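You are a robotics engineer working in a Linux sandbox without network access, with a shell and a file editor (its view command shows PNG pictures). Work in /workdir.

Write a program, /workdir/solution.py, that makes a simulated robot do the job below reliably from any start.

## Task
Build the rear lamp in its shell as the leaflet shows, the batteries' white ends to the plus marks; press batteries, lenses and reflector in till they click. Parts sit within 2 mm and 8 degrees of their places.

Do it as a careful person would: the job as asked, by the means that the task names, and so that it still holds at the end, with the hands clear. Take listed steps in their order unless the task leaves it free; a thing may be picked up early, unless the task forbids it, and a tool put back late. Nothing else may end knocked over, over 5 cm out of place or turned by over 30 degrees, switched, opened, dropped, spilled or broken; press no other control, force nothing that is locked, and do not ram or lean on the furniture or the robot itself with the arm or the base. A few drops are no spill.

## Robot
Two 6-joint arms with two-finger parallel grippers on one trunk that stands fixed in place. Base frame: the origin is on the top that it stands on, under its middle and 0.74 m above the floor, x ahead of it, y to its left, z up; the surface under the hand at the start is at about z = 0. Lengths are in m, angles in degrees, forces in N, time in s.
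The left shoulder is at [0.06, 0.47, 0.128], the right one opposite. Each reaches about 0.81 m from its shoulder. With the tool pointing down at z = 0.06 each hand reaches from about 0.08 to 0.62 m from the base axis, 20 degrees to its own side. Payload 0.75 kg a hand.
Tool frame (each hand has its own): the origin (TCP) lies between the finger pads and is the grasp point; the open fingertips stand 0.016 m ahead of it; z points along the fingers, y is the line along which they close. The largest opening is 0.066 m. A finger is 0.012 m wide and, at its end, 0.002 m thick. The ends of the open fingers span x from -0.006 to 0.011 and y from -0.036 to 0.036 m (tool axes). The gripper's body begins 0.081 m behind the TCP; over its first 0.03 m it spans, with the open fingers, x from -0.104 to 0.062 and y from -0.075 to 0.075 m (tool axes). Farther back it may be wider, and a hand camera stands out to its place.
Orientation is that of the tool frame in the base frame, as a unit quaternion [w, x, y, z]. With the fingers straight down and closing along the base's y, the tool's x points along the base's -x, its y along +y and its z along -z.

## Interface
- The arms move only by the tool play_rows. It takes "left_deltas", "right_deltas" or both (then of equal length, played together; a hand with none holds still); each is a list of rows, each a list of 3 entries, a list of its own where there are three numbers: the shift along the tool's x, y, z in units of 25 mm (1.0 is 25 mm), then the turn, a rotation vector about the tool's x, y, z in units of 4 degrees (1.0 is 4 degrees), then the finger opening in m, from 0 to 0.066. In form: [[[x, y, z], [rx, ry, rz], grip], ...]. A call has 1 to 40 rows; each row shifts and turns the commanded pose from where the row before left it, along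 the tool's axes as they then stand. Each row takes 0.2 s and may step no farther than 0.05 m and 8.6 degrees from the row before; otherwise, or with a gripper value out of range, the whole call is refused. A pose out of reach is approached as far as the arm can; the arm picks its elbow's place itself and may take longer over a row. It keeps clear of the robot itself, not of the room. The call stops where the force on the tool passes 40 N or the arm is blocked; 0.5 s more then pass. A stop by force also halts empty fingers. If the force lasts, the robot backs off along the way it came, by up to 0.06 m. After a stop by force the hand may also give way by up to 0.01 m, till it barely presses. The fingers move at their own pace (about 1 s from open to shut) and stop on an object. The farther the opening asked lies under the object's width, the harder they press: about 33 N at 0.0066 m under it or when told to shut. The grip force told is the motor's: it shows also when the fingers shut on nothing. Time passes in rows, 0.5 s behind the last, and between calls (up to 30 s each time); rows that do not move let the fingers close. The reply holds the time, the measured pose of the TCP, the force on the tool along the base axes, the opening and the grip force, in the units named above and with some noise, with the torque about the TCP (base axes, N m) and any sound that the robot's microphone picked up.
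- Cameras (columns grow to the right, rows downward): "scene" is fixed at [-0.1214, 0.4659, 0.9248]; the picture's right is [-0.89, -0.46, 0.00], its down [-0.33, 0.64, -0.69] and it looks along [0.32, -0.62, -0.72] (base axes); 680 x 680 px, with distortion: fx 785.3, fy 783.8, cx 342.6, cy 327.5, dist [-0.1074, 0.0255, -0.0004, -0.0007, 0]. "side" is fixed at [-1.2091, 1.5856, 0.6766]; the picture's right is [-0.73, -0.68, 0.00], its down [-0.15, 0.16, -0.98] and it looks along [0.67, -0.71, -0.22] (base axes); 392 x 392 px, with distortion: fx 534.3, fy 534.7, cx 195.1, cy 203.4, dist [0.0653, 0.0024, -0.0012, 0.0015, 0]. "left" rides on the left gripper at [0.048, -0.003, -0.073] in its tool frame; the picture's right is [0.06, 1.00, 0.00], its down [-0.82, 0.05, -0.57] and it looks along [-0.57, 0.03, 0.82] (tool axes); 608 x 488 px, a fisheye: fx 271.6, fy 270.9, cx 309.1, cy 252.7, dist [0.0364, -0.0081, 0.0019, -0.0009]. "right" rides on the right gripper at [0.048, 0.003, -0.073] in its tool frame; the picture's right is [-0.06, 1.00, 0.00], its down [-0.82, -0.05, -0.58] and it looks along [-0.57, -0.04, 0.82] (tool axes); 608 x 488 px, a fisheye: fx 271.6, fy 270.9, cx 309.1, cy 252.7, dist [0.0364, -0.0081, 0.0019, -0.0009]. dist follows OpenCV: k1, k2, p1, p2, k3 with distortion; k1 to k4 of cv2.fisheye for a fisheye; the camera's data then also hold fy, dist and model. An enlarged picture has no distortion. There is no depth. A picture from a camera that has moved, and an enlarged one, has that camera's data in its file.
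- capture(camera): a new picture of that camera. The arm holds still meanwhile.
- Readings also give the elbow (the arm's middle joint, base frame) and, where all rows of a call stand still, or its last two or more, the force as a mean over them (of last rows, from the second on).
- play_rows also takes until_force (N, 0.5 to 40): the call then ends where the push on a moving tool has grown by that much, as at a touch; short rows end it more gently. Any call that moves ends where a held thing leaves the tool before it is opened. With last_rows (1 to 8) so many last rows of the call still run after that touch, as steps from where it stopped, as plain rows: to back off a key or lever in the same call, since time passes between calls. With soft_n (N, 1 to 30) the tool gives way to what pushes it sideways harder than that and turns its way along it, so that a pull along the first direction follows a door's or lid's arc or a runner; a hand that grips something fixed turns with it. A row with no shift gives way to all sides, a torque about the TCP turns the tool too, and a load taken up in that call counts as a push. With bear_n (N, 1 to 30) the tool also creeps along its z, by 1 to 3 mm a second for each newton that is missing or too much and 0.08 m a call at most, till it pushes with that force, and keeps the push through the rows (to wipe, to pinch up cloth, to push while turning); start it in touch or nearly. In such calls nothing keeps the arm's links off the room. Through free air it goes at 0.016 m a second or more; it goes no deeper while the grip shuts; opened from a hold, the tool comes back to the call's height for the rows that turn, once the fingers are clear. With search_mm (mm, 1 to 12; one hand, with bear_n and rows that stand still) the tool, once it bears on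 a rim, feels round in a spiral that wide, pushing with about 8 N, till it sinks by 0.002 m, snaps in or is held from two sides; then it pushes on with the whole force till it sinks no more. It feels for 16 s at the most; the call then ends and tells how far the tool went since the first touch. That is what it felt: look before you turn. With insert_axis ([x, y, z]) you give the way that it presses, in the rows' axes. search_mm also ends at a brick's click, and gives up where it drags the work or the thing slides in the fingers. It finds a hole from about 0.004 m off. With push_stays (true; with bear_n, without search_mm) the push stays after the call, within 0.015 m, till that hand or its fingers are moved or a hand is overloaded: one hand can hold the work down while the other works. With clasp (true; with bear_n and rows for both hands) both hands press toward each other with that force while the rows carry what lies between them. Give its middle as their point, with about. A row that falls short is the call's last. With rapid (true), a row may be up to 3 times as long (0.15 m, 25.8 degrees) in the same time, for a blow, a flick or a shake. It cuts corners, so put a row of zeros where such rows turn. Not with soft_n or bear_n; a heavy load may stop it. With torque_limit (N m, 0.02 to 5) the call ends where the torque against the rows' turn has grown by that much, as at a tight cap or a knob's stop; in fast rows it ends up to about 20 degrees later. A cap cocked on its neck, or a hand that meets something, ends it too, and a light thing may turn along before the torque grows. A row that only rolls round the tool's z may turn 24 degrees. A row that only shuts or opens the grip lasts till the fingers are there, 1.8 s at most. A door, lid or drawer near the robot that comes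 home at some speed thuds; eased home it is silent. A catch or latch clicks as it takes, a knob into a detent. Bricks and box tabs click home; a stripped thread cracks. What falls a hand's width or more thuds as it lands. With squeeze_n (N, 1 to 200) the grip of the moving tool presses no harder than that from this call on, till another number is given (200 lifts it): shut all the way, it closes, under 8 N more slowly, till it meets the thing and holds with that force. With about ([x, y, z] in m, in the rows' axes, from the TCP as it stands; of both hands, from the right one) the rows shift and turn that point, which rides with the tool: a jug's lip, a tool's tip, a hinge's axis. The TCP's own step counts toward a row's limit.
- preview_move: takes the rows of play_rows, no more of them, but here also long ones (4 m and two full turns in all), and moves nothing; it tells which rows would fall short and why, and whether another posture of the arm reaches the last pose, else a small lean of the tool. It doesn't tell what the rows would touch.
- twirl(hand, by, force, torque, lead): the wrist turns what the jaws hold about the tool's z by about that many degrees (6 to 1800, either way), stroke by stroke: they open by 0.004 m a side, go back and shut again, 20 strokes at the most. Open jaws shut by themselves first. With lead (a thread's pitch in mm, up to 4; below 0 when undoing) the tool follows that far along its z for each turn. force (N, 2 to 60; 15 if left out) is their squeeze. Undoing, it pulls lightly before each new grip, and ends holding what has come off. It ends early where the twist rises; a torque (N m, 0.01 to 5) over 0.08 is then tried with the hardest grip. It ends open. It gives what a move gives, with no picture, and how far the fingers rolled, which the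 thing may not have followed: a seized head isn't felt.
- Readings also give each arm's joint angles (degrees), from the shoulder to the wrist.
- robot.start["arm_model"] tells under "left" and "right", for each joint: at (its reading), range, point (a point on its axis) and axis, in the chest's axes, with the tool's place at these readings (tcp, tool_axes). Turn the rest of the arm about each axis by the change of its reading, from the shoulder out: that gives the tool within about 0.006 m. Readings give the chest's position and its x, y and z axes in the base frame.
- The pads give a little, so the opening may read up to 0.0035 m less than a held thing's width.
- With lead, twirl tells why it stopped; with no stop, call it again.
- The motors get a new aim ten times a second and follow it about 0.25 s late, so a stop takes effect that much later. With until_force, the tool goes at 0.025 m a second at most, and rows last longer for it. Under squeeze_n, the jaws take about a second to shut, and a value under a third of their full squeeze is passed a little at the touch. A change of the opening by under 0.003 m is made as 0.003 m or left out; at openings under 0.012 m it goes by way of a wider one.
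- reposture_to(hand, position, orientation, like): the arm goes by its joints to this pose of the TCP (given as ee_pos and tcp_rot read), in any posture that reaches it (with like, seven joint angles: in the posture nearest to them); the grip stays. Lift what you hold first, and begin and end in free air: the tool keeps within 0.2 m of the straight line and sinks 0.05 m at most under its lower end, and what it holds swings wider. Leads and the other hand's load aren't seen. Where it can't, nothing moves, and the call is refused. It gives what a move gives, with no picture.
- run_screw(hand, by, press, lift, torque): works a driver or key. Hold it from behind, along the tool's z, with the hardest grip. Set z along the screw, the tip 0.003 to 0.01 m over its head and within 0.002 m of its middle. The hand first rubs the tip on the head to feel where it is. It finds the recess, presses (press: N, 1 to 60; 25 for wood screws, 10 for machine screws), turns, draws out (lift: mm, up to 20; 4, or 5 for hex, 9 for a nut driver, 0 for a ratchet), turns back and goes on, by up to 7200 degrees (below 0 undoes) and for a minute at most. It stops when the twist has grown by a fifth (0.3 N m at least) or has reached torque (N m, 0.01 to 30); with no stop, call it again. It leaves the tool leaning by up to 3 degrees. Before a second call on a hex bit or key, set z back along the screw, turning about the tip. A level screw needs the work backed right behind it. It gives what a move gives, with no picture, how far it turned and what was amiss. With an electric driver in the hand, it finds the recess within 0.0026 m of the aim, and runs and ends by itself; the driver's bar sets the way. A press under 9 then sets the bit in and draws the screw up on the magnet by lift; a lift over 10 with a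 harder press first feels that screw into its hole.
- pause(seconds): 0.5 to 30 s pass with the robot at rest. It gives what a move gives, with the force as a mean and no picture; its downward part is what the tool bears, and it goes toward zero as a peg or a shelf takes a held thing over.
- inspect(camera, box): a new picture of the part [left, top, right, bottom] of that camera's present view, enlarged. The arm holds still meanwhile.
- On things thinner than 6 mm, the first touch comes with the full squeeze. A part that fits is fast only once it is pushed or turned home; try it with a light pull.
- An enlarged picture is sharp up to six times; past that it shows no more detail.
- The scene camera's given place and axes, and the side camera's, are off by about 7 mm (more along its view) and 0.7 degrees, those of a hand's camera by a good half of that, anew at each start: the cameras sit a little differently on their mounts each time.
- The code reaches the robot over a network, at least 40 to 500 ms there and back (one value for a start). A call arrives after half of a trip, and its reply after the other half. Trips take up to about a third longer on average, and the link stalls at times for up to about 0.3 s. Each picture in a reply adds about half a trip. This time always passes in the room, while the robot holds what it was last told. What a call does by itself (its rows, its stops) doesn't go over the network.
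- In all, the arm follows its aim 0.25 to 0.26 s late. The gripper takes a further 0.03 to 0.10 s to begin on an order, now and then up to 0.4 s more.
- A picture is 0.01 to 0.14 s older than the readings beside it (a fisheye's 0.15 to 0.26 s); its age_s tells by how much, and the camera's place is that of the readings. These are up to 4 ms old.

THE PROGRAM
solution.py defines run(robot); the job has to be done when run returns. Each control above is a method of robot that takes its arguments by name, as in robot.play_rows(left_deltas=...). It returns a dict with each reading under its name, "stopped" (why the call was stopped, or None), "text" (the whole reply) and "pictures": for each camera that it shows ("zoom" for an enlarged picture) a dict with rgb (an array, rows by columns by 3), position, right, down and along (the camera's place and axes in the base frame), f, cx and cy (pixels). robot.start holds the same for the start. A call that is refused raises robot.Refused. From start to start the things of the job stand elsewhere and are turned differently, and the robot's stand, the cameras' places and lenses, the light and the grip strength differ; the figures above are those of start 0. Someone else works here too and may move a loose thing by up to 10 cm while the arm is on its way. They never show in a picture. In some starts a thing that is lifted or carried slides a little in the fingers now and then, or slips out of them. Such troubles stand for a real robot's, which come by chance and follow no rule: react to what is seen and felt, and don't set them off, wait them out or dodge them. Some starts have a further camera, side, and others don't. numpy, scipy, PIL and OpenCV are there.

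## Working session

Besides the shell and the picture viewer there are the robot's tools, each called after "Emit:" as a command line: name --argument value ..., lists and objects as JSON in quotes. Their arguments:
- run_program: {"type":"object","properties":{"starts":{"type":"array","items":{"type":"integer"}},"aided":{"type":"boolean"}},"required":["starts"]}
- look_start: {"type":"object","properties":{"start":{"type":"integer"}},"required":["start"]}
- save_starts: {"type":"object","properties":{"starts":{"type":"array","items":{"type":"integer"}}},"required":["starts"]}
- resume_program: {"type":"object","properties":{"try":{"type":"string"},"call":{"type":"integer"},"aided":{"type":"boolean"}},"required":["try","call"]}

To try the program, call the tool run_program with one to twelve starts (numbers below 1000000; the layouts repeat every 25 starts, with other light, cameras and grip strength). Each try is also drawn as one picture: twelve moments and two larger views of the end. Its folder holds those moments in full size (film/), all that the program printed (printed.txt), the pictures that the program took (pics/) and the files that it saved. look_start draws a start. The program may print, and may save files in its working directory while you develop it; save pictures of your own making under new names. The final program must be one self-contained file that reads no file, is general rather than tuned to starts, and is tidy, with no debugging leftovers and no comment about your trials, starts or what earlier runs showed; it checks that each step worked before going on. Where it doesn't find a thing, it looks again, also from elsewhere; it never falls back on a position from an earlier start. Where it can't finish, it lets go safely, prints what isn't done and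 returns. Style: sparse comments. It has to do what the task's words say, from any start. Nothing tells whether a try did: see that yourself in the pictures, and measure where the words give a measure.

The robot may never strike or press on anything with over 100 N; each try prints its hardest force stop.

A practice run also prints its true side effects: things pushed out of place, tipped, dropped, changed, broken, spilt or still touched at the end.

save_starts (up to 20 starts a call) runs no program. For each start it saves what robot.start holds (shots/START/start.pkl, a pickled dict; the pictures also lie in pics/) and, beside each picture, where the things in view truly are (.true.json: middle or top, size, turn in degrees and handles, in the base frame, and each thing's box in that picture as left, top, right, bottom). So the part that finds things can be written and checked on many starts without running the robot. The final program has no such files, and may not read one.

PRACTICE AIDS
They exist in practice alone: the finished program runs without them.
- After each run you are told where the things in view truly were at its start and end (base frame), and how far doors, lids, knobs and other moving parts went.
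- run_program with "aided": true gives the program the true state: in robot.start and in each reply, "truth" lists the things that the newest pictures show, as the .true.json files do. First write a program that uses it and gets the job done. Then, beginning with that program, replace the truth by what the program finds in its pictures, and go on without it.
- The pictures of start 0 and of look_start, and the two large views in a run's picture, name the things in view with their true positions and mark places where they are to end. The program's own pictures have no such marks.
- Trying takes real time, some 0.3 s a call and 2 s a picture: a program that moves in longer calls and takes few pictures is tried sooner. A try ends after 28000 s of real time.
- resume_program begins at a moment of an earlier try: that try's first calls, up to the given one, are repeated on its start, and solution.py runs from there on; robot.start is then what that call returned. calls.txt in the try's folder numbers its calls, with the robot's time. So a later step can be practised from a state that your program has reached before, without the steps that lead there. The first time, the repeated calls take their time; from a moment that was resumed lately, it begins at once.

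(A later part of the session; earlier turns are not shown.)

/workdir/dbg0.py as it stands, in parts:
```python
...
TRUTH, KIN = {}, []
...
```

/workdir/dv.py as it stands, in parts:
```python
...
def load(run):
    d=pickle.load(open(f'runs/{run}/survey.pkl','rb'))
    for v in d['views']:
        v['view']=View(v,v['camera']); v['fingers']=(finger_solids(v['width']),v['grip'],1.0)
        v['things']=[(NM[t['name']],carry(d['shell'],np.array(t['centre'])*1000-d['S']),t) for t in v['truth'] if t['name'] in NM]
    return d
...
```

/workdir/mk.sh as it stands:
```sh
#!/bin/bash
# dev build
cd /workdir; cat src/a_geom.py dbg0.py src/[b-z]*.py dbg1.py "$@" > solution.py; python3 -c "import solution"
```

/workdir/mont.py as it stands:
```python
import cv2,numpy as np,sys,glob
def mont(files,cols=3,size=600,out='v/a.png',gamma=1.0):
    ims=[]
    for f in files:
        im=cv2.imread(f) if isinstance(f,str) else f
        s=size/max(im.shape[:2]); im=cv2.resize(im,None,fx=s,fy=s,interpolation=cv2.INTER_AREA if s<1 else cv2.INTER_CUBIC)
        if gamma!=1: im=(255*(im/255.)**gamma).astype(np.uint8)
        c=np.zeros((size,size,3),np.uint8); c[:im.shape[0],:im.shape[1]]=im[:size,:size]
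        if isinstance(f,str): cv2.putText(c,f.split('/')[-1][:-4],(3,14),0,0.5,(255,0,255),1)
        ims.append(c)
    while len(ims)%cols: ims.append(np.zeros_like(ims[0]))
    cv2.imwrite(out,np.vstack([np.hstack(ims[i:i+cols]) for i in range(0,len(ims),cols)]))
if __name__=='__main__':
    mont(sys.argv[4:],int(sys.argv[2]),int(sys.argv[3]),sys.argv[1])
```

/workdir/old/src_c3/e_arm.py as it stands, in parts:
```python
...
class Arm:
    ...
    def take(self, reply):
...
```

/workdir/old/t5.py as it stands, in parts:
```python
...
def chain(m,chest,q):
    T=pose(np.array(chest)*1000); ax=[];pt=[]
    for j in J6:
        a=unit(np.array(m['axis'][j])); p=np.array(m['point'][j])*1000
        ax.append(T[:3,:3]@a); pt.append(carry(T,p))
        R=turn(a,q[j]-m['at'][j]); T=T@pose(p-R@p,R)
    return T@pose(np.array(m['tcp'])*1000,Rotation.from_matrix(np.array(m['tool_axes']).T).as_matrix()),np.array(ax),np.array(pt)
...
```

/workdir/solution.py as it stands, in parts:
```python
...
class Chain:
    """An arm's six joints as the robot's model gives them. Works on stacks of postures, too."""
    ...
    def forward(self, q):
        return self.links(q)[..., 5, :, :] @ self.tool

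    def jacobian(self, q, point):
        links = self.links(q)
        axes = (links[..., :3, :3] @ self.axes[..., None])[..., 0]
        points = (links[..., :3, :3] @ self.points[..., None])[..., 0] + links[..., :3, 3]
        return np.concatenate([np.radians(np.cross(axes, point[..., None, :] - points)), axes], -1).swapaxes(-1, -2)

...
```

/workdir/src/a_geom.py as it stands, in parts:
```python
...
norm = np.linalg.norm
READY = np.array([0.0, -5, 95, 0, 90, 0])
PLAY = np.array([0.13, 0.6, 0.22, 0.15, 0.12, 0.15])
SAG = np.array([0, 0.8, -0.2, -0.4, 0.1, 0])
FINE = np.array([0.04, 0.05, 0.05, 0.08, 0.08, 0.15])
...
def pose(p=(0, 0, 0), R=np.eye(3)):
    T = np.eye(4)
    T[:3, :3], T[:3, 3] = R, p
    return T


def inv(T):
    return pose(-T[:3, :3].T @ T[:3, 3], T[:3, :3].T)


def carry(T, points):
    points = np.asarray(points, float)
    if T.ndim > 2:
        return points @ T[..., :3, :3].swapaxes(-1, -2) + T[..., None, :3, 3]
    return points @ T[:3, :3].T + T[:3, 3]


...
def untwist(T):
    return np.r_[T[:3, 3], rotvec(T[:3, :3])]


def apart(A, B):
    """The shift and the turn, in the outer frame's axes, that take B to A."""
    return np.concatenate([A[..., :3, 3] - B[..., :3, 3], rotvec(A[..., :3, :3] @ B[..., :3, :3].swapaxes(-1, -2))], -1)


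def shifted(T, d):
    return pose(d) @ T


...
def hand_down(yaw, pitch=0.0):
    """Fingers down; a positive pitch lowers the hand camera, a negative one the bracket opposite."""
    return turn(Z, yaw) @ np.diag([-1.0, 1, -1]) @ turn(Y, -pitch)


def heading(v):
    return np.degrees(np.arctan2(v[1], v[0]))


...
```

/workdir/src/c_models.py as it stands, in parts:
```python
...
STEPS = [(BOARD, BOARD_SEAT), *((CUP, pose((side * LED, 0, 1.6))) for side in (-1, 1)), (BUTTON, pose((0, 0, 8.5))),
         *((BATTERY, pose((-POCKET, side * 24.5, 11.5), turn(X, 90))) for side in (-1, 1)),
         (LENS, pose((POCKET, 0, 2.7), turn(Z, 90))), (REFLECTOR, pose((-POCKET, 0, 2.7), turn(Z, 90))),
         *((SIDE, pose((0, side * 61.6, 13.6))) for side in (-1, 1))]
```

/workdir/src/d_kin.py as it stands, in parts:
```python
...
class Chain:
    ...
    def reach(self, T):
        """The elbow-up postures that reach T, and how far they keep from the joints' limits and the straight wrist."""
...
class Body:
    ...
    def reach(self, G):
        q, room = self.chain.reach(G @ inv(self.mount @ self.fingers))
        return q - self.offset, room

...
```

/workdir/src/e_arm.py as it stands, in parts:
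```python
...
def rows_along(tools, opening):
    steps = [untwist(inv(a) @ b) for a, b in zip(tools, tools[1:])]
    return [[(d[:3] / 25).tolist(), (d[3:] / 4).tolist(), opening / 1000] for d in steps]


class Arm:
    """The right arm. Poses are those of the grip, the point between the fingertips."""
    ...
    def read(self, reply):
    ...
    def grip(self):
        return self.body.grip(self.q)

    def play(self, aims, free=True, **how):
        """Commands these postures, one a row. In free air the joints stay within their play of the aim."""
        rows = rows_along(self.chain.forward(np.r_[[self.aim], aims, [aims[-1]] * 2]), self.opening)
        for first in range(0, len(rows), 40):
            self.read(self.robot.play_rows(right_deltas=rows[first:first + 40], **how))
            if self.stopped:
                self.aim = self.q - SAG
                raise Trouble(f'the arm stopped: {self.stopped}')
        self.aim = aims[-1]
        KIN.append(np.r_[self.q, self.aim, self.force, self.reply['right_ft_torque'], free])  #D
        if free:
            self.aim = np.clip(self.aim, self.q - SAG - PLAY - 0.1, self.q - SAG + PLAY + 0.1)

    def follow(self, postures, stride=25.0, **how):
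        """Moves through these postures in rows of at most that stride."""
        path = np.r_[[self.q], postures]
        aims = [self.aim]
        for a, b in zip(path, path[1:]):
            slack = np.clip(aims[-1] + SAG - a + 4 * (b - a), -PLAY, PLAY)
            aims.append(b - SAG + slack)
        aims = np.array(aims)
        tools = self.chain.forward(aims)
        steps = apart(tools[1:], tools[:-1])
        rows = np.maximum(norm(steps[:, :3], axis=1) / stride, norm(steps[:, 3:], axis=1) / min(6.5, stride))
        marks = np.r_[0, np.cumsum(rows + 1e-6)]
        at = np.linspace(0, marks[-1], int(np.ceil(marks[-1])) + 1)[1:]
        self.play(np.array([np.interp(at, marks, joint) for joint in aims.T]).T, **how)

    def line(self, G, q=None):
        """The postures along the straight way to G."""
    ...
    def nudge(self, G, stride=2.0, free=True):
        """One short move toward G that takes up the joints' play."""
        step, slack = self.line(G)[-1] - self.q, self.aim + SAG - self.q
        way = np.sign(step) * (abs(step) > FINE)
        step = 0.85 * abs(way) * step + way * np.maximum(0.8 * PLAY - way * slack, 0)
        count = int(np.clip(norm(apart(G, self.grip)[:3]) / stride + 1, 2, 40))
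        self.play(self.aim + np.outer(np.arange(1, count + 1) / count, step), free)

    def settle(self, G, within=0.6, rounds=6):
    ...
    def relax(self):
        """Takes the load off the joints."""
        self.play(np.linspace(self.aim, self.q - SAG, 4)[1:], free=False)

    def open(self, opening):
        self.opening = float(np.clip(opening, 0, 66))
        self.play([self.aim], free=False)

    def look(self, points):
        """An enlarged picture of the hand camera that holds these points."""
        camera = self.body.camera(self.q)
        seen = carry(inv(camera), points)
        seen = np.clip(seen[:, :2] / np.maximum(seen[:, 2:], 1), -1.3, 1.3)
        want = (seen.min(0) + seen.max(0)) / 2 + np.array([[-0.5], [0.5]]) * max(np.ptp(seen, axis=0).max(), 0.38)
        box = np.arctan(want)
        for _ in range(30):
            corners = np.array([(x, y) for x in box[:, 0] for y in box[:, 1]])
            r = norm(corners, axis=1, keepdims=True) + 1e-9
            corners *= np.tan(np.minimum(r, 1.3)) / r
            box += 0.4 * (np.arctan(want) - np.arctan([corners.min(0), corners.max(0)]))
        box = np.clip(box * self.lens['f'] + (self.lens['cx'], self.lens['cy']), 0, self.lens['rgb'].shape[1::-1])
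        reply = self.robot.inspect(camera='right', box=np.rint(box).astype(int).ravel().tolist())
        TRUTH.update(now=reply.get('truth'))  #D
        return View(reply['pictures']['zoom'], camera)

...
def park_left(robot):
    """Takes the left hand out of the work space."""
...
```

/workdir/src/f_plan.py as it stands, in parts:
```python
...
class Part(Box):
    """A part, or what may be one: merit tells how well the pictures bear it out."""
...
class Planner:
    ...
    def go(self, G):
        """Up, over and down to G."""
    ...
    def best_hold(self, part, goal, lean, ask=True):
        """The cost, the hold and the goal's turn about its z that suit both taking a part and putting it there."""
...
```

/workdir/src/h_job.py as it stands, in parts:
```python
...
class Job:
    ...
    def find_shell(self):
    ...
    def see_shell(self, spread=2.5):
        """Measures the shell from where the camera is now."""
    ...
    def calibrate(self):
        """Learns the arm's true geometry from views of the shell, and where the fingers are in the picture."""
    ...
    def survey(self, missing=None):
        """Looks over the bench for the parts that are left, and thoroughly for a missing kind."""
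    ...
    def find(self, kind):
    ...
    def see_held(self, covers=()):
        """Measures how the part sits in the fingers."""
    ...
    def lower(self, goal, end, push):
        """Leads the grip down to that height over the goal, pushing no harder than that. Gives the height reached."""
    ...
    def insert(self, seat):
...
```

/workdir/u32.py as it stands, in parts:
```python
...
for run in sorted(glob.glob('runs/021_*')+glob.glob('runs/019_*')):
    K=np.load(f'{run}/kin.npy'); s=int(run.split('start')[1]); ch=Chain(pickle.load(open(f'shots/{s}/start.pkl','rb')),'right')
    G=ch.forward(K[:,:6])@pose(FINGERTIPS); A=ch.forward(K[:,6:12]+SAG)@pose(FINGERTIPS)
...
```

```bash
cd /workdir && cat > u36.py <<'E'
import pickle,numpy as np,sys
np.set_printoptions(precision=2,suppress=True,linewidth=220)
for r in sys.argv[1:]:
  L=pickle.load(open(r+'/hyst.pkl','rb'))
  D=np.array([l[1] for l in L]).reshape(10,2,9,6)[1:]; Q=np.array([l[2] for l in L]).reshape(10,2,9,6)[1:]
  print(r); print(L[0][3][:3])
  for j in range(6):
    for s in range(2):
        sg=np.sign(D[0,s,0,j]); c=np.cumsum(Q[:,s,:,j]*sg,1); d=np.cumsum(abs(D[0,s,:,j]))
        if s==0: print('q',j+1,'aim ',d)
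        print('   ',int(sg),'lost',d-c.mean(0),'sd',c.std(0))
E
python3 u36.py runs/023_start0 runs/023_start3
```

```text
runs/023_start0
[[-4.45 -0.96 -4.56 -2.32 -2.76 -0.06]
 [ 4.93 -0.89 -4.21  2.46 -2.56 -0.  ]
 [ 0.   -6.64 -4.51 -0.06  0.12  0.  ]]
q 1 aim  [0.1 0.2 0.3 0.4 0.5 0.6 0.7 0.8 1.1]
    -1 lost [0.11 0.19 0.25 0.28 0.21 0.11 0.1  0.18 0.2 ] sd [0.02 0.02 0.05 0.07 0.05 0.07 0.05 0.07 0.12]
    1 lost [0.12 0.19 0.23 0.21 0.19 0.23 0.18 0.2  0.22] sd [0.05 0.09 0.13 0.09 0.14 0.18 0.15 0.2  0.12]
q 2 aim  [0.28 0.56 0.84 1.12 1.4  1.68 1.96 2.24 2.84]
    1 lost [0.3  0.6  0.91 1.16 1.42 1.39 1.37 1.26 1.4 ] sd [0.03 0.02 0.02 0.06 0.07 0.12 0.23 0.18 0.13]
    -1 lost [0.29 0.58 0.85 1.12 1.37 1.43 1.48 1.38 1.43] sd [0.02 0.03 0.03 0.04 0.04 0.16 0.12 0.09 0.21]
q 3 aim  [0.18 0.36 0.54 0.72 0.9  1.08 1.26 1.44 2.04]
    1 lost [0.24 0.42 0.55 0.65 0.59 0.63 0.72 0.78 0.78] sd [0.06 0.06 0.11 0.17 0.19 0.22 0.22 0.24 0.16]
    -1 lost [0.2  0.38 0.54 0.58 0.6  0.63 0.67 0.7  0.75] sd [0.03 0.05 0.05 0.1  0.12 0.14 0.11 0.11 0.26]
q 4 aim  [0.12 0.24 0.36 0.48 0.6  0.72 0.84 0.96 1.46]
    -1 lost [0.13 0.25 0.16 0.23 0.31 0.44 0.37 0.27 0.29] sd [0.03 0.02 0.02 0.04 0.04 0.05 0.19 0.06 0.23]
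    1 lost [0.06 0.11 0.22 0.25 0.15 0.07 0.16 0.1  0.29] sd [0.11 0.18 0.18 0.25 0.24 0.23 0.19 0.24 0.23]
q 5 aim  [0.12 0.24 0.36 0.48 0.6  0.72 0.84 0.96 1.96]
    -1 lost [0.1  0.09 0.12 0.15 0.03 0.08 0.13 0.22 0.25] sd [0.2  0.18 0.24 0.26 0.23 0.24 0.23 0.26 0.23]
    1 lost [0.09 0.15 0.15 0.11 0.1  0.09 0.13 0.16 0.25] sd [0.08 0.12 0.14 0.16 0.17 0.15 0.11 0.17 0.33]
q 6 aim  [0.15 0.3  0.45 0.6  0.75 0.9  1.05 1.2  1.7 ]
    -1 lost [0.15 0.27 0.39 0.54 0.41 0.07 0.18 0.34 0.39] sd [0.02 0.03 0.09 0.09 0.22 0.11 0.09 0.1  0.2 ]
    1 lost [0.21 0.31 0.39 0.34 0.37 0.39 0.41 0.41 0.42] sd [0.09 0.16 0.22 0.19 0.18 0.2  0.22 0.26 0.2 ]
runs/023_start3
[[-4.48 -0.92 -4.53 -2.31 -2.77 -0.06]
 [ 4.96 -0.85 -4.17  2.47 -2.56  0.  ]
 [ 0.   -6.68 -4.58 -0.06  0.08  0.  ]]
q 1 aim  [0.1 0.2 0.3 0.4 0.5 0.6 0.7 0.8 1.1]
    -1 lost [0.1  0.2  0.27 0.3  0.28 0.25 0.25 0.21 0.28] sd [0.01 0.01 0.05 0.05 0.1  0.1  0.13 0.16 0.14]
    1 lost [0.11 0.2  0.28 0.27 0.33 0.31 0.35 0.32 0.28] sd [0.01 0.02 0.07 0.14 0.11 0.1  0.07 0.12 0.12]
q 2 aim  [0.28 0.56 0.84 1.12 1.4  1.68 1.96 2.24 2.84]
    1 lost [0.31 0.61 0.9  1.17 1.39 1.48 1.46 1.54 1.53] sd [0.01 0.02 0.02 0.03 0.09 0.18 0.15 0.1  0.21]
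    -1 lost [0.3  0.58 0.85 1.11 1.36 1.54 1.47 1.58 1.55] sd [0.03 0.03 0.04 0.04 0.03 0.12 0.1  0.18 0.15]
q 3 aim  [0.18 0.36 0.54 0.72 0.9  1.08 1.26 1.44 2.04]
    1 lost [0.22 0.4  0.5  0.57 0.48 0.45 0.53 0.5  0.61] sd [0.04 0.05 0.1  0.12 0.11 0.15 0.13 0.15 0.19]
    -1 lost [0.24 0.39 0.51 0.48 0.54 0.38 0.49 0.43 0.57] sd [0.1  0.13 0.17 0.21 0.18 0.2  0.21 0.23 0.19]
q 4 aim  [0.12 0.24 0.36 0.48 0.6  0.72 0.84 0.96 1.46]
    -1 lost [0.13 0.26 0.25 0.33 0.44 0.32 0.3  0.38 0.33] sd [0.02 0.04 0.08 0.06 0.06 0.23 0.15 0.07 0.1 ]
    1 lost [0.15 0.17 0.29 0.31 0.12 0.22 0.15 0.2  0.32] sd [0.09 0.07 0.07 0.23 0.11 0.11 0.11 0.1  0.12]
q 5 aim  [0.12 0.24 0.36 0.48 0.6  0.72 0.84 0.96 1.96]
    -1 lost [0.17 0.14 0.18 0.21 0.15 0.15 0.22 0.2  0.41] sd [0.1  0.1  0.2  0.21 0.18 0.21 0.19 0.23 0.35]
    1 lost [0.2  0.23 0.26 0.14 0.21 0.07 0.21 0.14 0.39] sd [0.17 0.17 0.25 0.26 0.26 0.27 0.29 0.28 0.28]
q 6 aim  [0.15 0.3  0.45 0.6  0.75 0.9  1.05 1.2  1.7 ]
    -1 lost [0.15 0.17 0.27 0.28 0.15 0.17 0.19 0.12 0.21] sd [0.01 0.14 0.17 0.22 0.19 0.18 0.24 0.22 0.2 ]
    1 lost [0.13 0.31 0.31 0.11 0.18 0.22 0.35 0.39 0.22] sd [0.04 0.08 0.19 0.27 0.23 0.18 0.18 0.25 0.18]
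```

```bash
cd /workdir && rm -rf old/src_c5 && cp -r src old/src_c5 && python3 - <<'E'
import re
p='src/a_geom.py'; s=open(p).read()
s=s.replace("PLAY = np.array([0.13, 0.6, 0.22, 0.15, 0.12, 0.15])","PLAY = np.array([0.12, 0.72, 0.32, 0.14, 0.12, 0.15])")
open(p,'w').write(s)
p='src/e_arm.py'; s=open(p).read()
s=s.replace("""            slack = np.clip(aims[-1] + SAG - a + 4 * (b - a), -PLAY, PLAY)
            aims.append(b - SAG + slack)
""","""            slack = np.clip(aims[-1] + SAG - a + 6 * (b - a), -PLAY, PLAY)
            aims += [a - SAG + slack, b - SAG + slack]
""")
s=s.replace('''        """One short move toward G that takes up the joints' play."""
        step, slack = self.line(G)[-1] - self.q, self.aim + SAG - self.q
        way = np.sign(step) * (abs(step) > FINE)
        step = 0.85 * abs(way) * step + way * np.maximum(0.8 * PLAY - way * slack, 0)
        count = int(np.clip(norm(apart(G, self.grip)[:3]) / stride + 1, 2, 40))
        self.play(self.aim + np.outer(np.arange(1, count + 1) / count, step), free)
''','''        """One short move toward G, which first takes up the joints' play."""
        step, slack = self.line(G)[-1] - self.q, self.aim + SAG - self.q
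        way = np.sign(step) * (abs(step) > FINE)
        taut = self.aim + way * np.maximum(0.9 * PLAY - way * slack, 0)
        count = int(np.clip(norm(apart(G, self.grip)[:3]) / stride + 1, 1, 38))
        self.play(taut + np.outer(np.arange(count + 1) / count, 0.85 * abs(way) * step), free)
''')
open(p,'w').write(s)
E
cat > x6.py <<'E'

def run(robot):
    import pickle
    a = Arm(robot); B = a.body; log = []
    G = pose((344, -210, 70), hand_down(90)); q, room = B.reach(G)
    a.follow(list(np.linspace(a.q, q, 20)[1:]))
    def rec(n, rep): log.append((n, rep, apart(a.grip, G), a.q.copy(), a.aim.copy()))
    h = lambda: apart(a.grip, G)[2]
    for rep in range(8):
        for n, stride in ('fine', 1.0), ('quick', 2.0):
            a.follow(a.line(shifted(G, (h() + 2) * Z)), 3); rec(n, rep)
            a.follow(a.line(shifted(G, (h() + 8) * Z)), 3); rec(n, rep)
            for k in range(5):
                a.nudge(shifted(G, Z * (h() - 2.5)), stride, False); rec(n, rep)
            a.nudge(shifted(G, Z * (h() + 2.5)), stride, False); rec(n, rep)
            a.nudge(shifted(G, Z * (h() - 2.5)), stride, False); rec(n, rep)
    pickle.dump(log, open('desc.pkl', 'wb'))
E
cat > u33.py <<'E'
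import pickle,numpy as np,sys
np.set_printoptions(precision=2,suppress=True,linewidth=220)
for r in sys.argv[1:]:
  L=pickle.load(open(r+'/desc.pkl','rb'))
  for n in dict.fromkeys(l[0] for l in L):
    E=np.array([l[2][:3] for l in L if l[0]==n]).reshape(8,-1,3)
    print(n,'dz',np.diff(E[...,2],axis=1).mean(0)); print('   mean radial',(E[...,:2]@[.73,.68]).mean(0),'\n   rms',np.sqrt((E[...,:2]**2).sum(2).mean(0)),'max',np.linalg.norm(E[...,:2],axis=2).max(0))
E
./mk.sh x6.py
```

```text
(no output)
```

Emit:
run_program --starts '[0,3]' --aided true

```text
start 0: the program ran to its end; ended at 262 s after 145 calls; force stops 0; side effects: none; picture: runs/024_start0/film.png
truly, at the start (base frame, m): circuit board middle [0.253, -0.012, 0.013], turned -26.0 degrees; mirror cup middle [0.438, -0.322, 0.009], turned 26.0 degrees; mirror cup middle [0.179, -0.326, 0.005], turned 88.0 degrees; lamp button middle [0.076, -0.182, 0.006], turned -29.0 degrees; battery middle [0.219, -0.313, 0.009], turned -84.0 degrees; side lens middle [0.474, -0.04, 0.006], turned 0.0 degrees; battery middle [0.353, -0.329, 0.009], turned -89.0 degrees; side lens middle [0.297, -0.357, 0.007], turned -84.0 degrees; lamp lens middle [0.385, -0.08, 0.015], turned -17.0 degrees; reflector middle [0.146, -0.24, 0.011], turned -67.0 degrees; new jockey wheel middle [0.238, 0.355, 0.015], turned -90.0 degrees; lamp shell middle [0.33, -0.21, 0.012], turned -90.0 degrees; cage plate middle [0.44, 0.222, 0.014], turned -90.0 degrees; new jockey wheel middle [0.238, 0.27, 0.015], turned -90.0 degrees; leaflet middle [0.629, 0.25, 0.133], turned -90.0 degrees; folded orange t-shirt middle [0.122, -0.713, 0.052], turned -180.0 degrees
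truly, at the end (base frame, m): circuit board middle [0.253, -0.012, 0.013], turned -26.0 degrees; mirror cup middle [0.438, -0.322, 0.009], turned 26.0 degrees; mirror cup middle [0.179, -0.326, 0.005], turned 88.0 degrees; lamp button middle [0.076, -0.182, 0.006], turned -29.0 degrees; battery middle [0.219, -0.313, 0.009], turned -84.0 degrees; side lens middle [0.474, -0.04, 0.006], turned 0.0 degrees; battery middle [0.353, -0.329, 0.009], turned -89.0 degrees; side lens middle [0.297, -0.357, 0.007], turned -84.0 degrees; lamp lens middle [0.385, -0.08, 0.015], turned -17.0 degrees; reflector middle [0.146, -0.24, 0.011], turned -67.0 degrees; lamp shell middle [0.33, -0.21, 0.012], turned -90.0 degrees; leaflet middle [0.619, -0.235, 0.133], turned -94.0 degrees; new jockey wheel middle [0.238, 0.355, 0.015], turned -90.0 degrees; worn jockey wheel middle [0.47, 0.053, 0.003], turned -90.0 degrees; scrap tray middle [0.295, 0.082, 0.011], turned -90.0 degrees; cage plate middle [0.44, 0.222, 0.014], turned -90.0 degrees

start 3: the program ran to its end; ended at 264 s after 145 calls; force stops 0; side effects: none; picture: runs/024_start3/film.png
truly, at the start (base frame, m): circuit board middle [0.217, -0.177, 0.01], turned 11.0 degrees; mirror cup middle [0.272, -0.503, 0.005], turned -94.0 degrees; mirror cup middle [0.14, -0.242, 0.005], turned 171.0 degrees; lamp button middle [0.176, -0.027, 0.006], turned 91.0 degrees; battery middle [0.218, -0.355, 0.014], turned -90.0 degrees; side lens middle [0.096, -0.131, 0.003], turned -174.0 degrees; battery middle [0.257, -0.247, 0.009], turned -119.0 degrees; side lens middle [0.245, -0.119, 0.007], turned -3.0 degrees; lamp lens middle [0.431, 0.021, 0.016], turned -139.0 degrees; reflector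 middle [0.38, -0.41, 0.015], turned -63.0 degrees; scrap tray middle [0.295, 0.082, 0.011], turned -90.0 degrees; thumb nut middle [0.277, 0.188, 0.013], turned -90.0 degrees; worn jockey wheel middle [0.47, 0.053, 0.003], turned -90.0 degrees; lamp shell middle [0.33, -0.21, 0.012], turned -90.0 degrees; thumb nut middle [0.222, 0.188, 0.013], turned -90.0 degrees; worn jockey wheel middle [0.47, 0.115, 0.003], turned -90.0 degrees
truly, at the end (base frame, m): circuit board middle [0.217, -0.177, 0.01], turned 11.0 degrees; mirror cup middle [0.272, -0.503, 0.005], turned -94.0 degrees; mirror cup middle [0.14, -0.242, 0.005], turned 171.0 degrees; lamp button middle [0.176, -0.027, 0.006], turned 91.0 degrees; battery middle [0.218, -0.355, 0.014], turned -90.0 degrees; side lens middle [0.096, -0.131, 0.003], turned -174.0 degrees; battery middle [0.257, -0.247, 0.009], turned -119.0 degrees; side lens middle [0.245, -0.119, 0.007], turned -3.0 degrees; lamp lens middle [0.431, 0.021, 0.016], turned -139.0 degrees; reflector middle [0.38, -0.41, 0.015], turned -63.0 degrees; lamp shell middle [0.33, -0.21, 0.012], turned -90.0 degrees; scrap tray middle [0.295, 0.082, 0.011], turned -90.0 degrees; leaflet middle [0.605, -0.224, 0.133], turned -87.0 degrees; thumb nut middle [0.277, 0.188, 0.013], turned -90.0 degrees; worn jockey wheel middle [0.47, 0.053, 0.003], turned -90.0 degrees; thumb nut middle [0.222, 0.188, 0.013], turned -90.0 degrees
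```

```bash
cd /workdir && python3 u33.py runs/024_start0 runs/024_start3
```

```text
fine dz [ 8.87 -0.55 -1.72 -2.55 -2.66 -2.49  3.3  -0.4 ]
   mean radial [-0.26  0.78  1.09  0.45  0.2  -0.19 -0.07  1.22  1.3 ] 
   rms [0.98 1.11 1.4  0.94 0.98 0.57 0.69 1.59 1.77] max [1.36 1.76 2.46 1.36 1.94 0.91 1.4  2.74 3.04]
quick dz [ 9.16 -0.48 -2.   -2.22 -2.51 -2.38  2.54 -0.82]
   mean radial [ 0.53  0.8   0.79  0.48  0.26 -0.08  0.34  0.45  0.65] 
   rms [0.91 1.1  1.2  0.91 0.76 0.51 1.09 1.04 1.55] max [1.88 2.25 2.51 1.23 1.36 0.9  2.48 1.56 2.29]
fine dz [ 9.11 -0.32 -1.75 -1.76 -2.03 -2.29  3.62  0.04]
   mean radial [ 0.55  1.19  0.34 -0.13  0.4   0.1  -0.04  0.92  0.87] 
   rms [1.15 1.47 1.19 0.85 0.94 0.85 0.77 1.35 1.24] max [1.97 2.04 2.16 1.27 2.44 1.22 1.2  1.96 1.77]
quick dz [10.27 -0.27 -1.56 -2.61 -1.56 -1.84  3.34 -0.58]
   mean radial [ 0.35  0.51  0.6   0.46  0.17 -0.06  0.37  0.53  0.88] 
   rms [1.   1.15 1.32 1.06 1.   0.71 1.19 1.32 1.23] max [1.53 1.95 2.04 1.79 1.69 1.1  2.9  2.36 2.18]
```

```bash
cd /workdir && cat > u37.py <<'E'
import numpy as np,sys,re,pickle,glob
from solution import *
for run in ['runs/021_start0','runs/021_start6','runs/021_start8','runs/019_start1']:
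    K=np.load(f'{run}/kin.npy'); s=int(run.split('start')[1]); ch=Chain(pickle.load(open(f'shots/{s}/start.pkl','rb')),'right')
    q=K[:,:6]; T=ch.forward(q); J=ch.jacobian(q,T[:,:3,3])
    J=J.copy(); J[:,:3]*=180/np.pi/1000
    tau=-(J.swapaxes(1,2)@K[:,12:18,None])[...,0]
    lag=K[:,6:12]+SAG-q; dq=np.diff(q,axis=0,prepend=q[:1]); da=np.diff(K[:,6:12],axis=0,prepend=K[:1,6:12])
    near=(np.linalg.norm(T[:,:2,3]-(330,-210),axis=1)<70)&(T[:,2,3]<80)
    print(run)
    for j in range(6):
        # consecutive unclipped rows
        k=np.where((K[:-1,-1]==0)&near[1:]&near[:-1])[0]
        dl=lag[k+1,j]-lag[k,j]; dt=tau[k+1,j]-tau[k,j]; kp=(dl@dt)/(dl@dl)
        small=near&(abs(dq).max(1)<4)&(abs(K[:,14])<6)
        p=small&(dq[:,j]>0.15)&(da[:,j]>0); m=small&(dq[:,j]<-0.15)&(da[:,j]<0)
        f=lambda k: f'{np.median(tau[k,j])/kp:5.2f}±{np.std(tau[k,j])/kp:.2f} (lag {np.median(lag[k,j]):5.2f}±{np.std(lag[k,j]):.2f}, {k.sum()})'
        print(f'  q{j+1} kp {kp:.2f} resid {np.std(dt/kp-dl):.2f}  +:',f(p),' -:',f(m))
E
python3 u37.py
```

```text
runs/021_start0
  q1 kp 0.65 resid 0.46  +:  0.10±0.31 (lag  0.10±0.06, 10)  -: -0.04±0.22 (lag -0.11±0.08, 11)
  q2 kp 2.81 resid 0.38  +:  0.31±0.19 (lag  0.50±0.20, 47)  -: -0.56±0.11 (lag -0.73±0.21, 20)
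  q3 kp 3.56 resid 0.32  +:  0.29±0.13 (lag  0.30±0.29, 26)  -: -0.26±0.18 (lag -0.27±0.24, 19)
  q4 kp 0.08 resid 1.91  +:  0.48±1.23 (lag -0.00±0.16, 21)  -: -0.51±1.46 (lag -0.10±0.18, 11)
  q5 kp 1.14 resid 0.60  +:  0.28±0.22 (lag  0.04±0.30, 24)  -:  0.00±0.30 (lag -0.13±0.26, 55)
  q6 kp -0.00 resid 21.29  +: 10.69±-11.34 (lag  0.12±0.20, 14)  -: -10.62±-14.06 (lag -0.07±0.22, 21)
runs/021_start6
  q1 kp 0.59 resid 0.55  +:  0.18±0.52 (lag  0.17±0.11, 14)  -: -0.12±0.33 (lag -0.13±0.18, 17)
  q2 kp 2.59 resid 0.43  +:  0.37±0.25 (lag  0.59±0.17, 59)  -: -0.66±0.20 (lag -0.57±0.22, 24)
  q3 kp 3.98 resid 0.28  +:  0.31±0.17 (lag  0.33±0.22, 49)  -: -0.30±0.17 (lag -0.34±0.26, 27)
  q4 kp 0.07 resid 1.91  +: -0.34±1.00 (lag  0.01±0.18, 23)  -: -0.47±1.53 (lag -0.11±0.18, 18)
  q5 kp 1.33 resid 0.60  +:  0.08±0.57 (lag  0.18±0.26, 33)  -:  0.01±0.39 (lag -0.06±0.23, 73)
  q6 kp 0.05 resid 0.91  +: -0.34±0.69 (lag  0.15±0.19, 28)  -:  0.21±0.70 (lag -0.03±0.29, 29)
runs/021_start8
  q1 kp 0.91 resid 0.32  +:  0.13±0.04 (lag -0.03±0.07, 3)  -: -0.18±0.10 (lag -0.06±0.10, 11)
  q2 kp 3.06 resid 0.37  +:  0.26±0.13 (lag  0.49±0.19, 53)  -: -0.52±0.15 (lag -0.66±0.15, 25)
  q3 kp 3.58 resid 0.31  +:  0.26±0.21 (lag  0.19±0.16, 30)  -: -0.21±0.15 (lag -0.19±0.17, 24)
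  q4 kp 0.11 resid 1.34  +: -0.19±1.00 (lag  0.08±0.20, 31)  -:  0.29±1.04 (lag -0.00±0.18, 21)
  q5 kp 1.10 resid 0.57  +:  0.36±0.32 (lag  0.08±0.19, 26)  -: -0.15±0.45 (lag -0.13±0.24, 64)
  q6 kp 0.02 resid 2.50  +: -0.58±1.62 (lag -0.04±0.22, 17)  -:  1.87±1.66 (lag -0.09±0.26, 27)
runs/019_start1
  q1 kp 0.71 resid 0.40  +:  0.11±0.19 (lag  0.12±0.10, 6)  -: -0.30±0.20 (lag -0.10±0.19, 12)
  q2 kp 2.79 resid 0.29  +:  0.31±0.21 (lag  0.50±0.15, 55)  -: -0.59±0.09 (lag -0.73±0.22, 18)
  q3 kp 3.00 resid 0.31  +:  0.32±0.11 (lag  0.27±0.22, 36)  -: -0.24±0.19 (lag -0.25±0.21, 22)
  q4 kp 0.10 resid 1.48  +:  0.37±0.80 (lag  0.07±0.26, 15)  -: -0.58±1.10 (lag -0.05±0.14, 9)
  q5 kp 1.21 resid 0.35  +:  0.31±0.38 (lag -0.05±0.24, 23)  -: -0.07±0.20 (lag -0.14±0.24, 61)
  q6 kp 0.04 resid 1.16  +: -0.82±0.93 (lag  0.21±0.30, 14)  -:  0.68±0.85 (lag  0.10±0.30, 21)
```

```bash
cd /workdir && python3 - <<'E'
p='src/e_arm.py'; s=open(p).read()
s=s.replace("""        rows = rows_along(self.chain.forward(np.r_[[self.aim], aims, [aims[-1]] * 2]), self.opening)
""","""        before, aims = self.q, np.r_[[self.aim], aims]
        rows = rows_along(self.chain.forward(np.r_[aims, [aims[-1]] * 2]), self.opening)
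""")
s=s.replace("""        if free:
            self.aim = np.clip(self.aim, self.q - SAG - PLAY - 0.1, self.q - SAG + PLAY + 0.1)
""","""        if free or abs(self.force).max() < 4.5:
            way, slack = np.sign(aims[-1] - aims[-2]), self.aim + SAG - self.q
            slack += 0.5 * (way * PLAY - slack) * (way * (self.q - before) > 0.1)
            self.aim = self.q - SAG + np.clip(slack, -PLAY - 0.2, PLAY + 0.2)
""")
s=s.replace("""        TRUTH.update(now=reply.get('truth'))  #D
""","""        TRUTH.update(now=reply.get('truth'), keys=list(reply))  #D
""")
open(p,'w').write(s)
E
cat > x8.py <<'E'

def true_off(job, name):
    th = TRUTH['now']
    a = [t for t in th if t['name'] == name]; s = [t for t in th if t['name'] == 'lamp shell']
    return 1000 * (np.array(a[0]['centre']) - s[0]['centre']) if a and s else np.full(3, np.nan)

def run(robot):
    import pickle
    job = Job(robot); a = job.arm; rng = np.random.default_rng(0); log = []
    park_left(robot); job.find_shell(); job.calibrate(); job.survey()
    print(TRUTH['keys'])
    for kind, seat in STEPS[6:8]:
        part = job.find(kind); cost, hold, spin = job.plan.best_hold(part, job.body.shell @ seat, 20)
        job.take(part, hold); seat = seat @ spin
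        job.plan.go(shifted(job.body.shell @ seat, 30 * Z) @ inv(job.held))
        tests = [(x, 0) for x in (-1.8, -1.2, -0.6, 0, 0.6, 1.2, 1.8)] * 2 + [(0, y) for y in (-1.8, -1.2, -0.6, 0.6, 1.2, 1.8)]
        for b in tests:
            job.see_shell(); job.see_held()
            bel = carry(inv(job.shell) @ a.grip @ job.held, 11 * Z)
            log.append(('vis', kind.name, bel, true_off(job, kind.name), heading(-a.grip[:3, 0]), untwist(inv(job.body.shell) @ job.shell)))
            goal = job.shell @ seat @ inv(job.held); G = shifted(goal, (*b, 0))
            job.lower(G, 9.5, 7)
            e0 = apart(a.grip, goal); tr = [np.r_[e0, a.force]]
            for k in range(3):
                a.nudge(shifted(a.grip, -2.6 * Z), 1.0, False); tr.append(np.r_[apart(a.grip, goal), a.force])
                if a.force[2] > 7: break
            log.append(('cap', kind.name, b, np.array(tr)))
            a.relax(); a.follow(a.line(shifted(goal, 24 * Z)), 4); a.nudge(shifted(goal, 19 * Z))
        job.insert(seat)
    pickle.dump(log, open('cap.pkl', 'wb'))
E
./mk.sh x8.py
```

```text
(no output)
```

Emit:
run_program --starts '[2,7,6]' --aided true

```text
start 2: the program crashed; ended at 582 s after 352 calls; force stops 0; side effects: lamp reflector is still touched; picture: runs/025_start2/film.png
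truly, at the start (base frame, m): circuit board middle [0.082, -0.211, 0.006], turned 137.0 degrees; mirror cup middle [0.443, -0.344, 0.009], turned -110.0 degrees; mirror cup middle [0.283, -0.39, 0.009], turned 85.0 degrees; lamp button middle [0.26, -0.136, 0.01], turned -77.0 degrees; battery middle [0.218, -0.355, 0.014], turned -90.0 degrees; side lens middle [0.254, -0.024, 0.007], turned -104.0 degrees; battery middle [0.373, -0.366, 0.009], turned -92.0 degrees; side lens middle [0.418, -0.226, 0.007], turned 38.0 degrees; lamp lens middle [0.128, -0.045, 0.011], turned 144.0 degrees; reflector middle [0.413, -0.091, 0.015], turned 117.0 degrees; new jockey wheel middle [0.238, 0.355, 0.015], turned -90.0 degrees; cage plate middle [0.44, 0.222, 0.014], turned -90.0 degrees; new jockey wheel middle [0.238, 0.27, 0.015], turned -90.0 degrees; leaflet middle [0.629, 0.25, 0.133], turned -90.0 degrees; thumb nut middle [0.277, 0.188, 0.013], turned -90.0 degrees; lamp shell middle [0.33, -0.21, 0.012], turned -90.0 degrees
truly, at the end (base frame, m): circuit board middle [0.082, -0.211, 0.006], turned 137.0 degrees; mirror cup middle [0.443, -0.344, 0.009], turned -110.0 degrees; mirror cup middle [0.283, -0.39, 0.009], turned 85.0 degrees; lamp button middle [0.26, -0.136, 0.01], turned -77.0 degrees; battery middle [0.218, -0.355, 0.014], turned -90.0 degrees; side lens middle [0.254, -0.024, 0.007], turned -104.0 degrees; battery middle [0.373, -0.366, 0.009], turned -92.0 degrees; side lens middle [0.418, -0.226, 0.007], turned 38.0 degrees; lamp lens middle [0.344, -0.209, 0.018], turned -90.0 degrees; reflector middle [0.317, -0.212, 0.044], turned 90.0 degrees; lamp shell middle [0.33, -0.209, 0.012], turned -90.0 degrees; new jockey wheel middle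 [0.238, 0.355, 0.015], turned -90.0 degrees; leaflet middle [0.603, -0.259, 0.133], turned -97.0 degrees; scrap tray middle [0.295, 0.082, 0.011], turned -90.0 degrees; worn jockey wheel middle [0.47, 0.053, 0.003], turned -90.0 degrees; cage plate middle [0.44, 0.222, 0.014], turned -90.0 degrees
['stopped', 'text', '1.74 times; it has an f, cx and cy of its own', 'truth', 'pictures']
Traceback (most recent call last):
  File "solution.py", line 1634, in run
    job.see_shell(); job.see_held()
    ~~~~~~~~~~~~~^^
  File "solution.py", line 1223, in see_shell
    raise Trouble('the shell is not to be seen')
<run_path>.Trouble: the shell is not to be seen

start 7: the program crashed; ended at 627 s after 348 calls; force stops 0; side effects: lamp reflector is still touched; picture: runs/025_start7/film.png
truly, at the start (base frame, m): circuit board middle [0.387, -0.064, 0.01], turned -7.0 degrees; mirror cup middle [0.38, -0.106, 0.009], turned 36.0 degrees; mirror cup middle [0.348, -0.389, 0.009], turned 172.0 degrees; lamp button middle [0.398, -0.14, 0.01], turned 58.0 degrees; battery middle [0.218, -0.355, 0.014], turned -90.0 degrees; side lens middle [0.369, -0.333, 0.007], turned 118.0 degrees; battery middle [0.25, -0.243, 0.009], turned -55.0 degrees; side lens middle [0.202, -0.157, 0.007], turned -151.0 degrees; lamp lens middle [0.078, -0.189, 0.011], turned 107.0 degrees; reflector middle [0.44, -0.24, 0.015], turned 52.0 degrees; scrap tray middle [0.295, 0.082, 0.011], turned -90.0 degrees; thumb nut middle [0.277, 0.188, 0.013], turned -90.0 degrees; thumb nut middle [0.222, 0.188, 0.013], turned -90.0 degrees; worn jockey wheel middle [0.47, 0.053, 0.003], turned -90.0 degrees; lamp shell middle [0.33, -0.21, 0.012], turned -90.0 degrees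; worn jockey wheel middle [0.47, 0.115, 0.003], turned -90.0 degrees
truly, at the end (base frame, m): circuit board middle [0.387, -0.064, 0.01], turned -7.0 degrees; mirror cup middle [0.38, -0.106, 0.009], turned 36.0 degrees; mirror cup middle [0.348, -0.389, 0.009], turned 172.0 degrees; lamp button middle [0.398, -0.14, 0.01], turned 58.0 degrees; battery middle [0.218, -0.355, 0.014], turned -90.0 degrees; side lens middle [0.369, -0.333, 0.007], turned 118.0 degrees; battery middle [0.25, -0.243, 0.009], turned -55.0 degrees; side lens middle [0.202, -0.157, 0.007], turned -151.0 degrees; lamp lens middle [0.344, -0.21, 0.018], turned -90.0 degrees; reflector middle [0.316, -0.212, 0.045], turned 90.0 degrees; lamp shell middle [0.331, -0.21, 0.012], turned -90.0 degrees; new jockey wheel middle [0.238, 0.355, 0.015], turned -90.0 degrees; new jockey wheel middle [0.238, 0.27, 0.015], turned -90.0 degrees; scrap tray middle [0.295, 0.082, 0.011], turned -90.0 degrees; leaflet middle [0.633, -0.221, 0.133], turned -89.0 degrees; worn jockey wheel middle [0.47, 0.053, 0.003], turned -90.0 degrees
['stopped', 'text', '1.72 times; it has an f, cx and cy of its own', 'truth', 'pictures']
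Traceback (most recent call last):
  File "solution.py", line 1634, in run
    job.see_shell(); job.see_held()
    ~~~~~~~~~~~~~^^
  File "solution.py", line 1223, in see_shell
    raise Trouble('the shell is not to be seen')
<run_path>.Trouble: the shell is not to be seen

start 6: the program crashed; ended at 613 s after 369 calls; force stops 0; side effects: lamp reflector is still touched; picture: runs/025_start6/film.png
truly, at the start (base frame, m): circuit board middle [0.205, -0.034, 0.01], turned 38.0 degrees; mirror cup middle [0.391, -0.229, 0.009], turned -144.0 degrees; mirror cup middle [0.122, -0.089, 0.005], turned 42.0 degrees; lamp button middle [0.245, -0.326, 0.01], turned -89.0 degrees; battery middle [0.218, -0.364, 0.014], turned -90.0 degrees; side lens middle [0.259, -0.256, 0.007], turned 61.0 degrees; battery middle [0.315, -0.363, 0.009], turned -113.0 degrees; side lens middle [0.261, -0.187, 0.007], turned 42.0 degrees; lamp lens middle [0.419, -0.131, 0.015], turned -95.0 degrees; reflector middle [0.051, -0.276, 0.011], turned 97.0 degrees; new jockey wheel middle [0.238, 0.355, 0.015], turned -90.0 degrees; lamp shell middle [0.33, -0.21, 0.012], turned -90.0 degrees; cage plate middle [0.44, 0.222, 0.014], turned -90.0 degrees; new jockey wheel middle [0.238, 0.27, 0.015], turned -90.0 degrees; leaflet middle [0.629, 0.25, 0.133], turned -90.0 degrees; folded orange t-shirt middle [0.122, -0.713, 0.052], turned -180.0 degrees
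truly, at the end (base frame, m): circuit board middle [0.205, -0.034, 0.01], turned 38.0 degrees; mirror cup middle [0.391, -0.229, 0.009], turned -144.0 degrees; mirror cup middle [0.122, -0.089, 0.005], turned 42.0 degrees; lamp button middle [0.245, -0.326, 0.01], turned -89.0 degrees; battery middle [0.218, -0.364, 0.014], turned -90.0 degrees; side lens middle [0.259, -0.256, 0.007], turned 61.0 degrees; battery middle [0.315, -0.363, 0.009], turned -113.0 degrees; side lens middle [0.261, -0.187, 0.007], turned 42.0 degrees; lamp lens middle [0.343, -0.21, 0.018], turned -90.0 degrees; reflector middle [0.317, -0.209, 0.037], turned -90.0 degrees; lamp shell middle [0.329, -0.21, 0.012], turned -90.0 degrees; leaflet middle [0.586, -0.268, 0.133], turned -89.0 degrees; new jockey wheel middle [0.238, 0.355, 0.015], turned -90.0 degrees; scrap tray middle [0.295, 0.082, 0.011], turned -90.0 degrees; worn jockey wheel middle [0.47, 0.053, 0.003], turned -90.0 degrees; cage plate middle [0.44, 0.222, 0.014], turned -90.0 degrees
['stopped', 'text', '1.73 times; it has an f, cx and cy of its own', 'truth', 'pictures']
Traceback (most recent call last):
  File "solution.py", line 1634, in run
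    job.see_shell(); job.see_held()
    ~~~~~~~~~~~~~^^
  File "solution.py", line 1223, in see_shell
    raise Trouble('the shell is not to be seen')
<run_path>.Trouble: the shell is not to be seen
```

```bash
cd /workdir && python3 - <<'E'
s=open('x8.py').read()
s=s.replace("            job.see_shell(); job.see_held()\n","            v = job.see_shell(); job.see_held()\n            views.append(dict(rgb=v.rgb, f=v.f, cx=v.centre[0], cy=v.centre[1], camera=v.camera, grip=a.grip, held=job.held, kind=kind.name, width=a.width, shell=job.shell, base=job.body.shell, truth=TRUTH['now']))\n")
s=s.replace("log = []","log = []; views = []").replace("    print(TRUTH['keys'])\n","")
s=s.replace("        job.insert(seat)\n    pickle.dump(log, open('cap.pkl', 'wb'))","        pickle.dump((log, views), open('cap.pkl', 'wb'))\n        job.insert(seat); job.plan.fitted.append(Part(kind, job.body.shell @ seat, room=2))")
open('x8.py','w').write(s)
E
./mk.sh x8.py; python3 mont.py v/a.png 2 700 runs/025_start2/o025.jpg runs/025_start2/o026.jpg runs/025_start7/o059.jpg runs/025_start7/o060.jpg
```

```text
(no output)
```

Emit:
run_program --starts '[2,7]' --aided true

```text
start 2: the program crashed; ended at 697 s after 419 calls; force stops 0; side effects: none; picture: runs/026_start2/film.png
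truly, at the start (base frame, m): circuit board middle [0.082, -0.211, 0.006], turned 137.0 degrees; mirror cup middle [0.443, -0.344, 0.009], turned -110.0 degrees; mirror cup middle [0.283, -0.39, 0.009], turned 85.0 degrees; lamp button middle [0.26, -0.136, 0.01], turned -77.0 degrees; battery middle [0.218, -0.355, 0.014], turned -90.0 degrees; side lens middle [0.254, -0.024, 0.007], turned -104.0 degrees; battery middle [0.373, -0.366, 0.009], turned -92.0 degrees; side lens middle [0.418, -0.226, 0.007], turned 38.0 degrees; lamp lens middle [0.128, -0.045, 0.011], turned 144.0 degrees; reflector middle [0.413, -0.091, 0.015], turned 117.0 degrees; new jockey wheel middle [0.238, 0.355, 0.015], turned -90.0 degrees; cage plate middle [0.44, 0.222, 0.014], turned -90.0 degrees; new jockey wheel middle [0.238, 0.27, 0.015], turned -90.0 degrees; leaflet middle [0.629, 0.25, 0.133], turned -90.0 degrees; thumb nut middle [0.277, 0.188, 0.013], turned -90.0 degrees; lamp shell middle [0.33, -0.21, 0.012], turned -90.0 degrees
truly, at the end (base frame, m): circuit board middle [0.082, -0.211, 0.006], turned 137.0 degrees; mirror cup middle [0.443, -0.344, 0.009], turned -110.0 degrees; mirror cup middle [0.283, -0.39, 0.009], turned 85.0 degrees; lamp button middle [0.26, -0.136, 0.01], turned -77.0 degrees; battery middle [0.218, -0.355, 0.014], turned -90.0 degrees; side lens middle [0.254, -0.024, 0.007], turned -104.0 degrees; battery middle [0.373, -0.366, 0.009], turned -92.0 degrees; side lens middle [0.418, -0.226, 0.007], turned 38.0 degrees; lamp lens middle [0.344, -0.209, 0.018], turned -90.0 degrees; reflector middle [0.317, -0.209, 0.019], turned -90.0 degrees; lamp shell middle [0.331, -0.209, 0.012], turned -90.0 degrees; new jockey wheel middle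 [0.238, 0.355, 0.015], turned -90.0 degrees; leaflet middle [0.603, -0.259, 0.133], turned -97.0 degrees; scrap tray middle [0.295, 0.082, 0.011], turned -90.0 degrees; worn jockey wheel middle [0.47, 0.053, 0.003], turned -90.0 degrees; cage plate middle [0.44, 0.222, 0.014], turned -90.0 degrees
Traceback (most recent call last):
  File "solution.py", line 1644, in run
    a.relax(); a.follow(a.line(shifted(goal, 24 * Z)), 4); a.nudge(shifted(goal, 19 * Z))
               ~~~~~~~~^^^^^^^^^^^^^^^^^^^^^^^^^^^^^^^^^^
  File "solution.py", line 699, in follow
    self.play(np.array([np.interp(at, marks, joint) for joint in aims.T]).T, **how)
    ~~~~~~~~~^^^^^^^^^^^^^^^^^^^^^^^^^^^^^^^^^^^^^^^^^^^^^^^^^^^^^^^^^^^^^^^^^^^^^^
  File "solution.py", line 678, in play
    raise Trouble(f'the arm stopped: {self.stopped}')
<run_path>.Trouble: the arm stopped: stopped in row 6 (right hand): the held thing left the tool; the commanded pose is now the measured one

start 7: the program ran to its end; ended at 1127 s after 642 calls; force stops 0; side effects: none; picture: runs/026_start7/film.png
truly, at the start (base frame, m): circuit board middle [0.387, -0.064, 0.01], turned -7.0 degrees; mirror cup middle [0.38, -0.106, 0.009], turned 36.0 degrees; mirror cup middle [0.348, -0.389, 0.009], turned 172.0 degrees; lamp button middle [0.398, -0.14, 0.01], turned 58.0 degrees; battery middle [0.218, -0.355, 0.014], turned -90.0 degrees; side lens middle [0.369, -0.333, 0.007], turned 118.0 degrees; battery middle [0.25, -0.243, 0.009], turned -55.0 degrees; side lens middle [0.202, -0.157, 0.007], turned -151.0 degrees; lamp lens middle [0.078, -0.189, 0.011], turned 107.0 degrees; reflector middle [0.44, -0.24, 0.015], turned 52.0 degrees; scrap tray middle [0.295, 0.082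, 0.011], turned -90.0 degrees; thumb nut middle [0.277, 0.188, 0.013], turned -90.0 degrees; thumb nut middle [0.222, 0.188, 0.013], turned -90.0 degrees; worn jockey wheel middle [0.47, 0.053, 0.003], turned -90.0 degrees; lamp shell middle [0.33, -0.21, 0.012], turned -90.0 degrees; worn jockey wheel middle [0.47, 0.115, 0.003], turned -90.0 degrees
truly, at the end (base frame, m): circuit board middle [0.387, -0.064, 0.01], turned -7.0 degrees; mirror cup middle [0.38, -0.106, 0.009], turned 36.0 degrees; mirror cup middle [0.348, -0.389, 0.009], turned 172.0 degrees; lamp button middle [0.398, -0.14, 0.01], turned 58.0 degrees; battery middle [0.218, -0.355, 0.014], turned -90.0 degrees; side lens middle [0.369, -0.333, 0.007], turned 118.0 degrees; battery middle [0.25, -0.243, 0.009], turned -55.0 degrees; side lens middle [0.202, -0.157, 0.007], turned -151.0 degrees; lamp lens middle [0.344, -0.21, 0.018], turned 90.0 degrees; reflector middle [0.317, -0.209, 0.019], turned 90.0 degrees; lamp shell middle [0.33, -0.21, 0.012], turned -90.0 degrees; new jockey wheel middle [0.238, 0.355, 0.015], turned -90.0 degrees; new jockey wheel middle [0.238, 0.27, 0.015], turned -90.0 degrees; scrap tray middle [0.295, 0.082, 0.011], turned -90.0 degrees; worn jockey wheel middle [0.47, 0.053, 0.003], turned -90.0 degrees; leaflet middle [0.633, -0.221, 0.133], turned -89.0 degrees
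```

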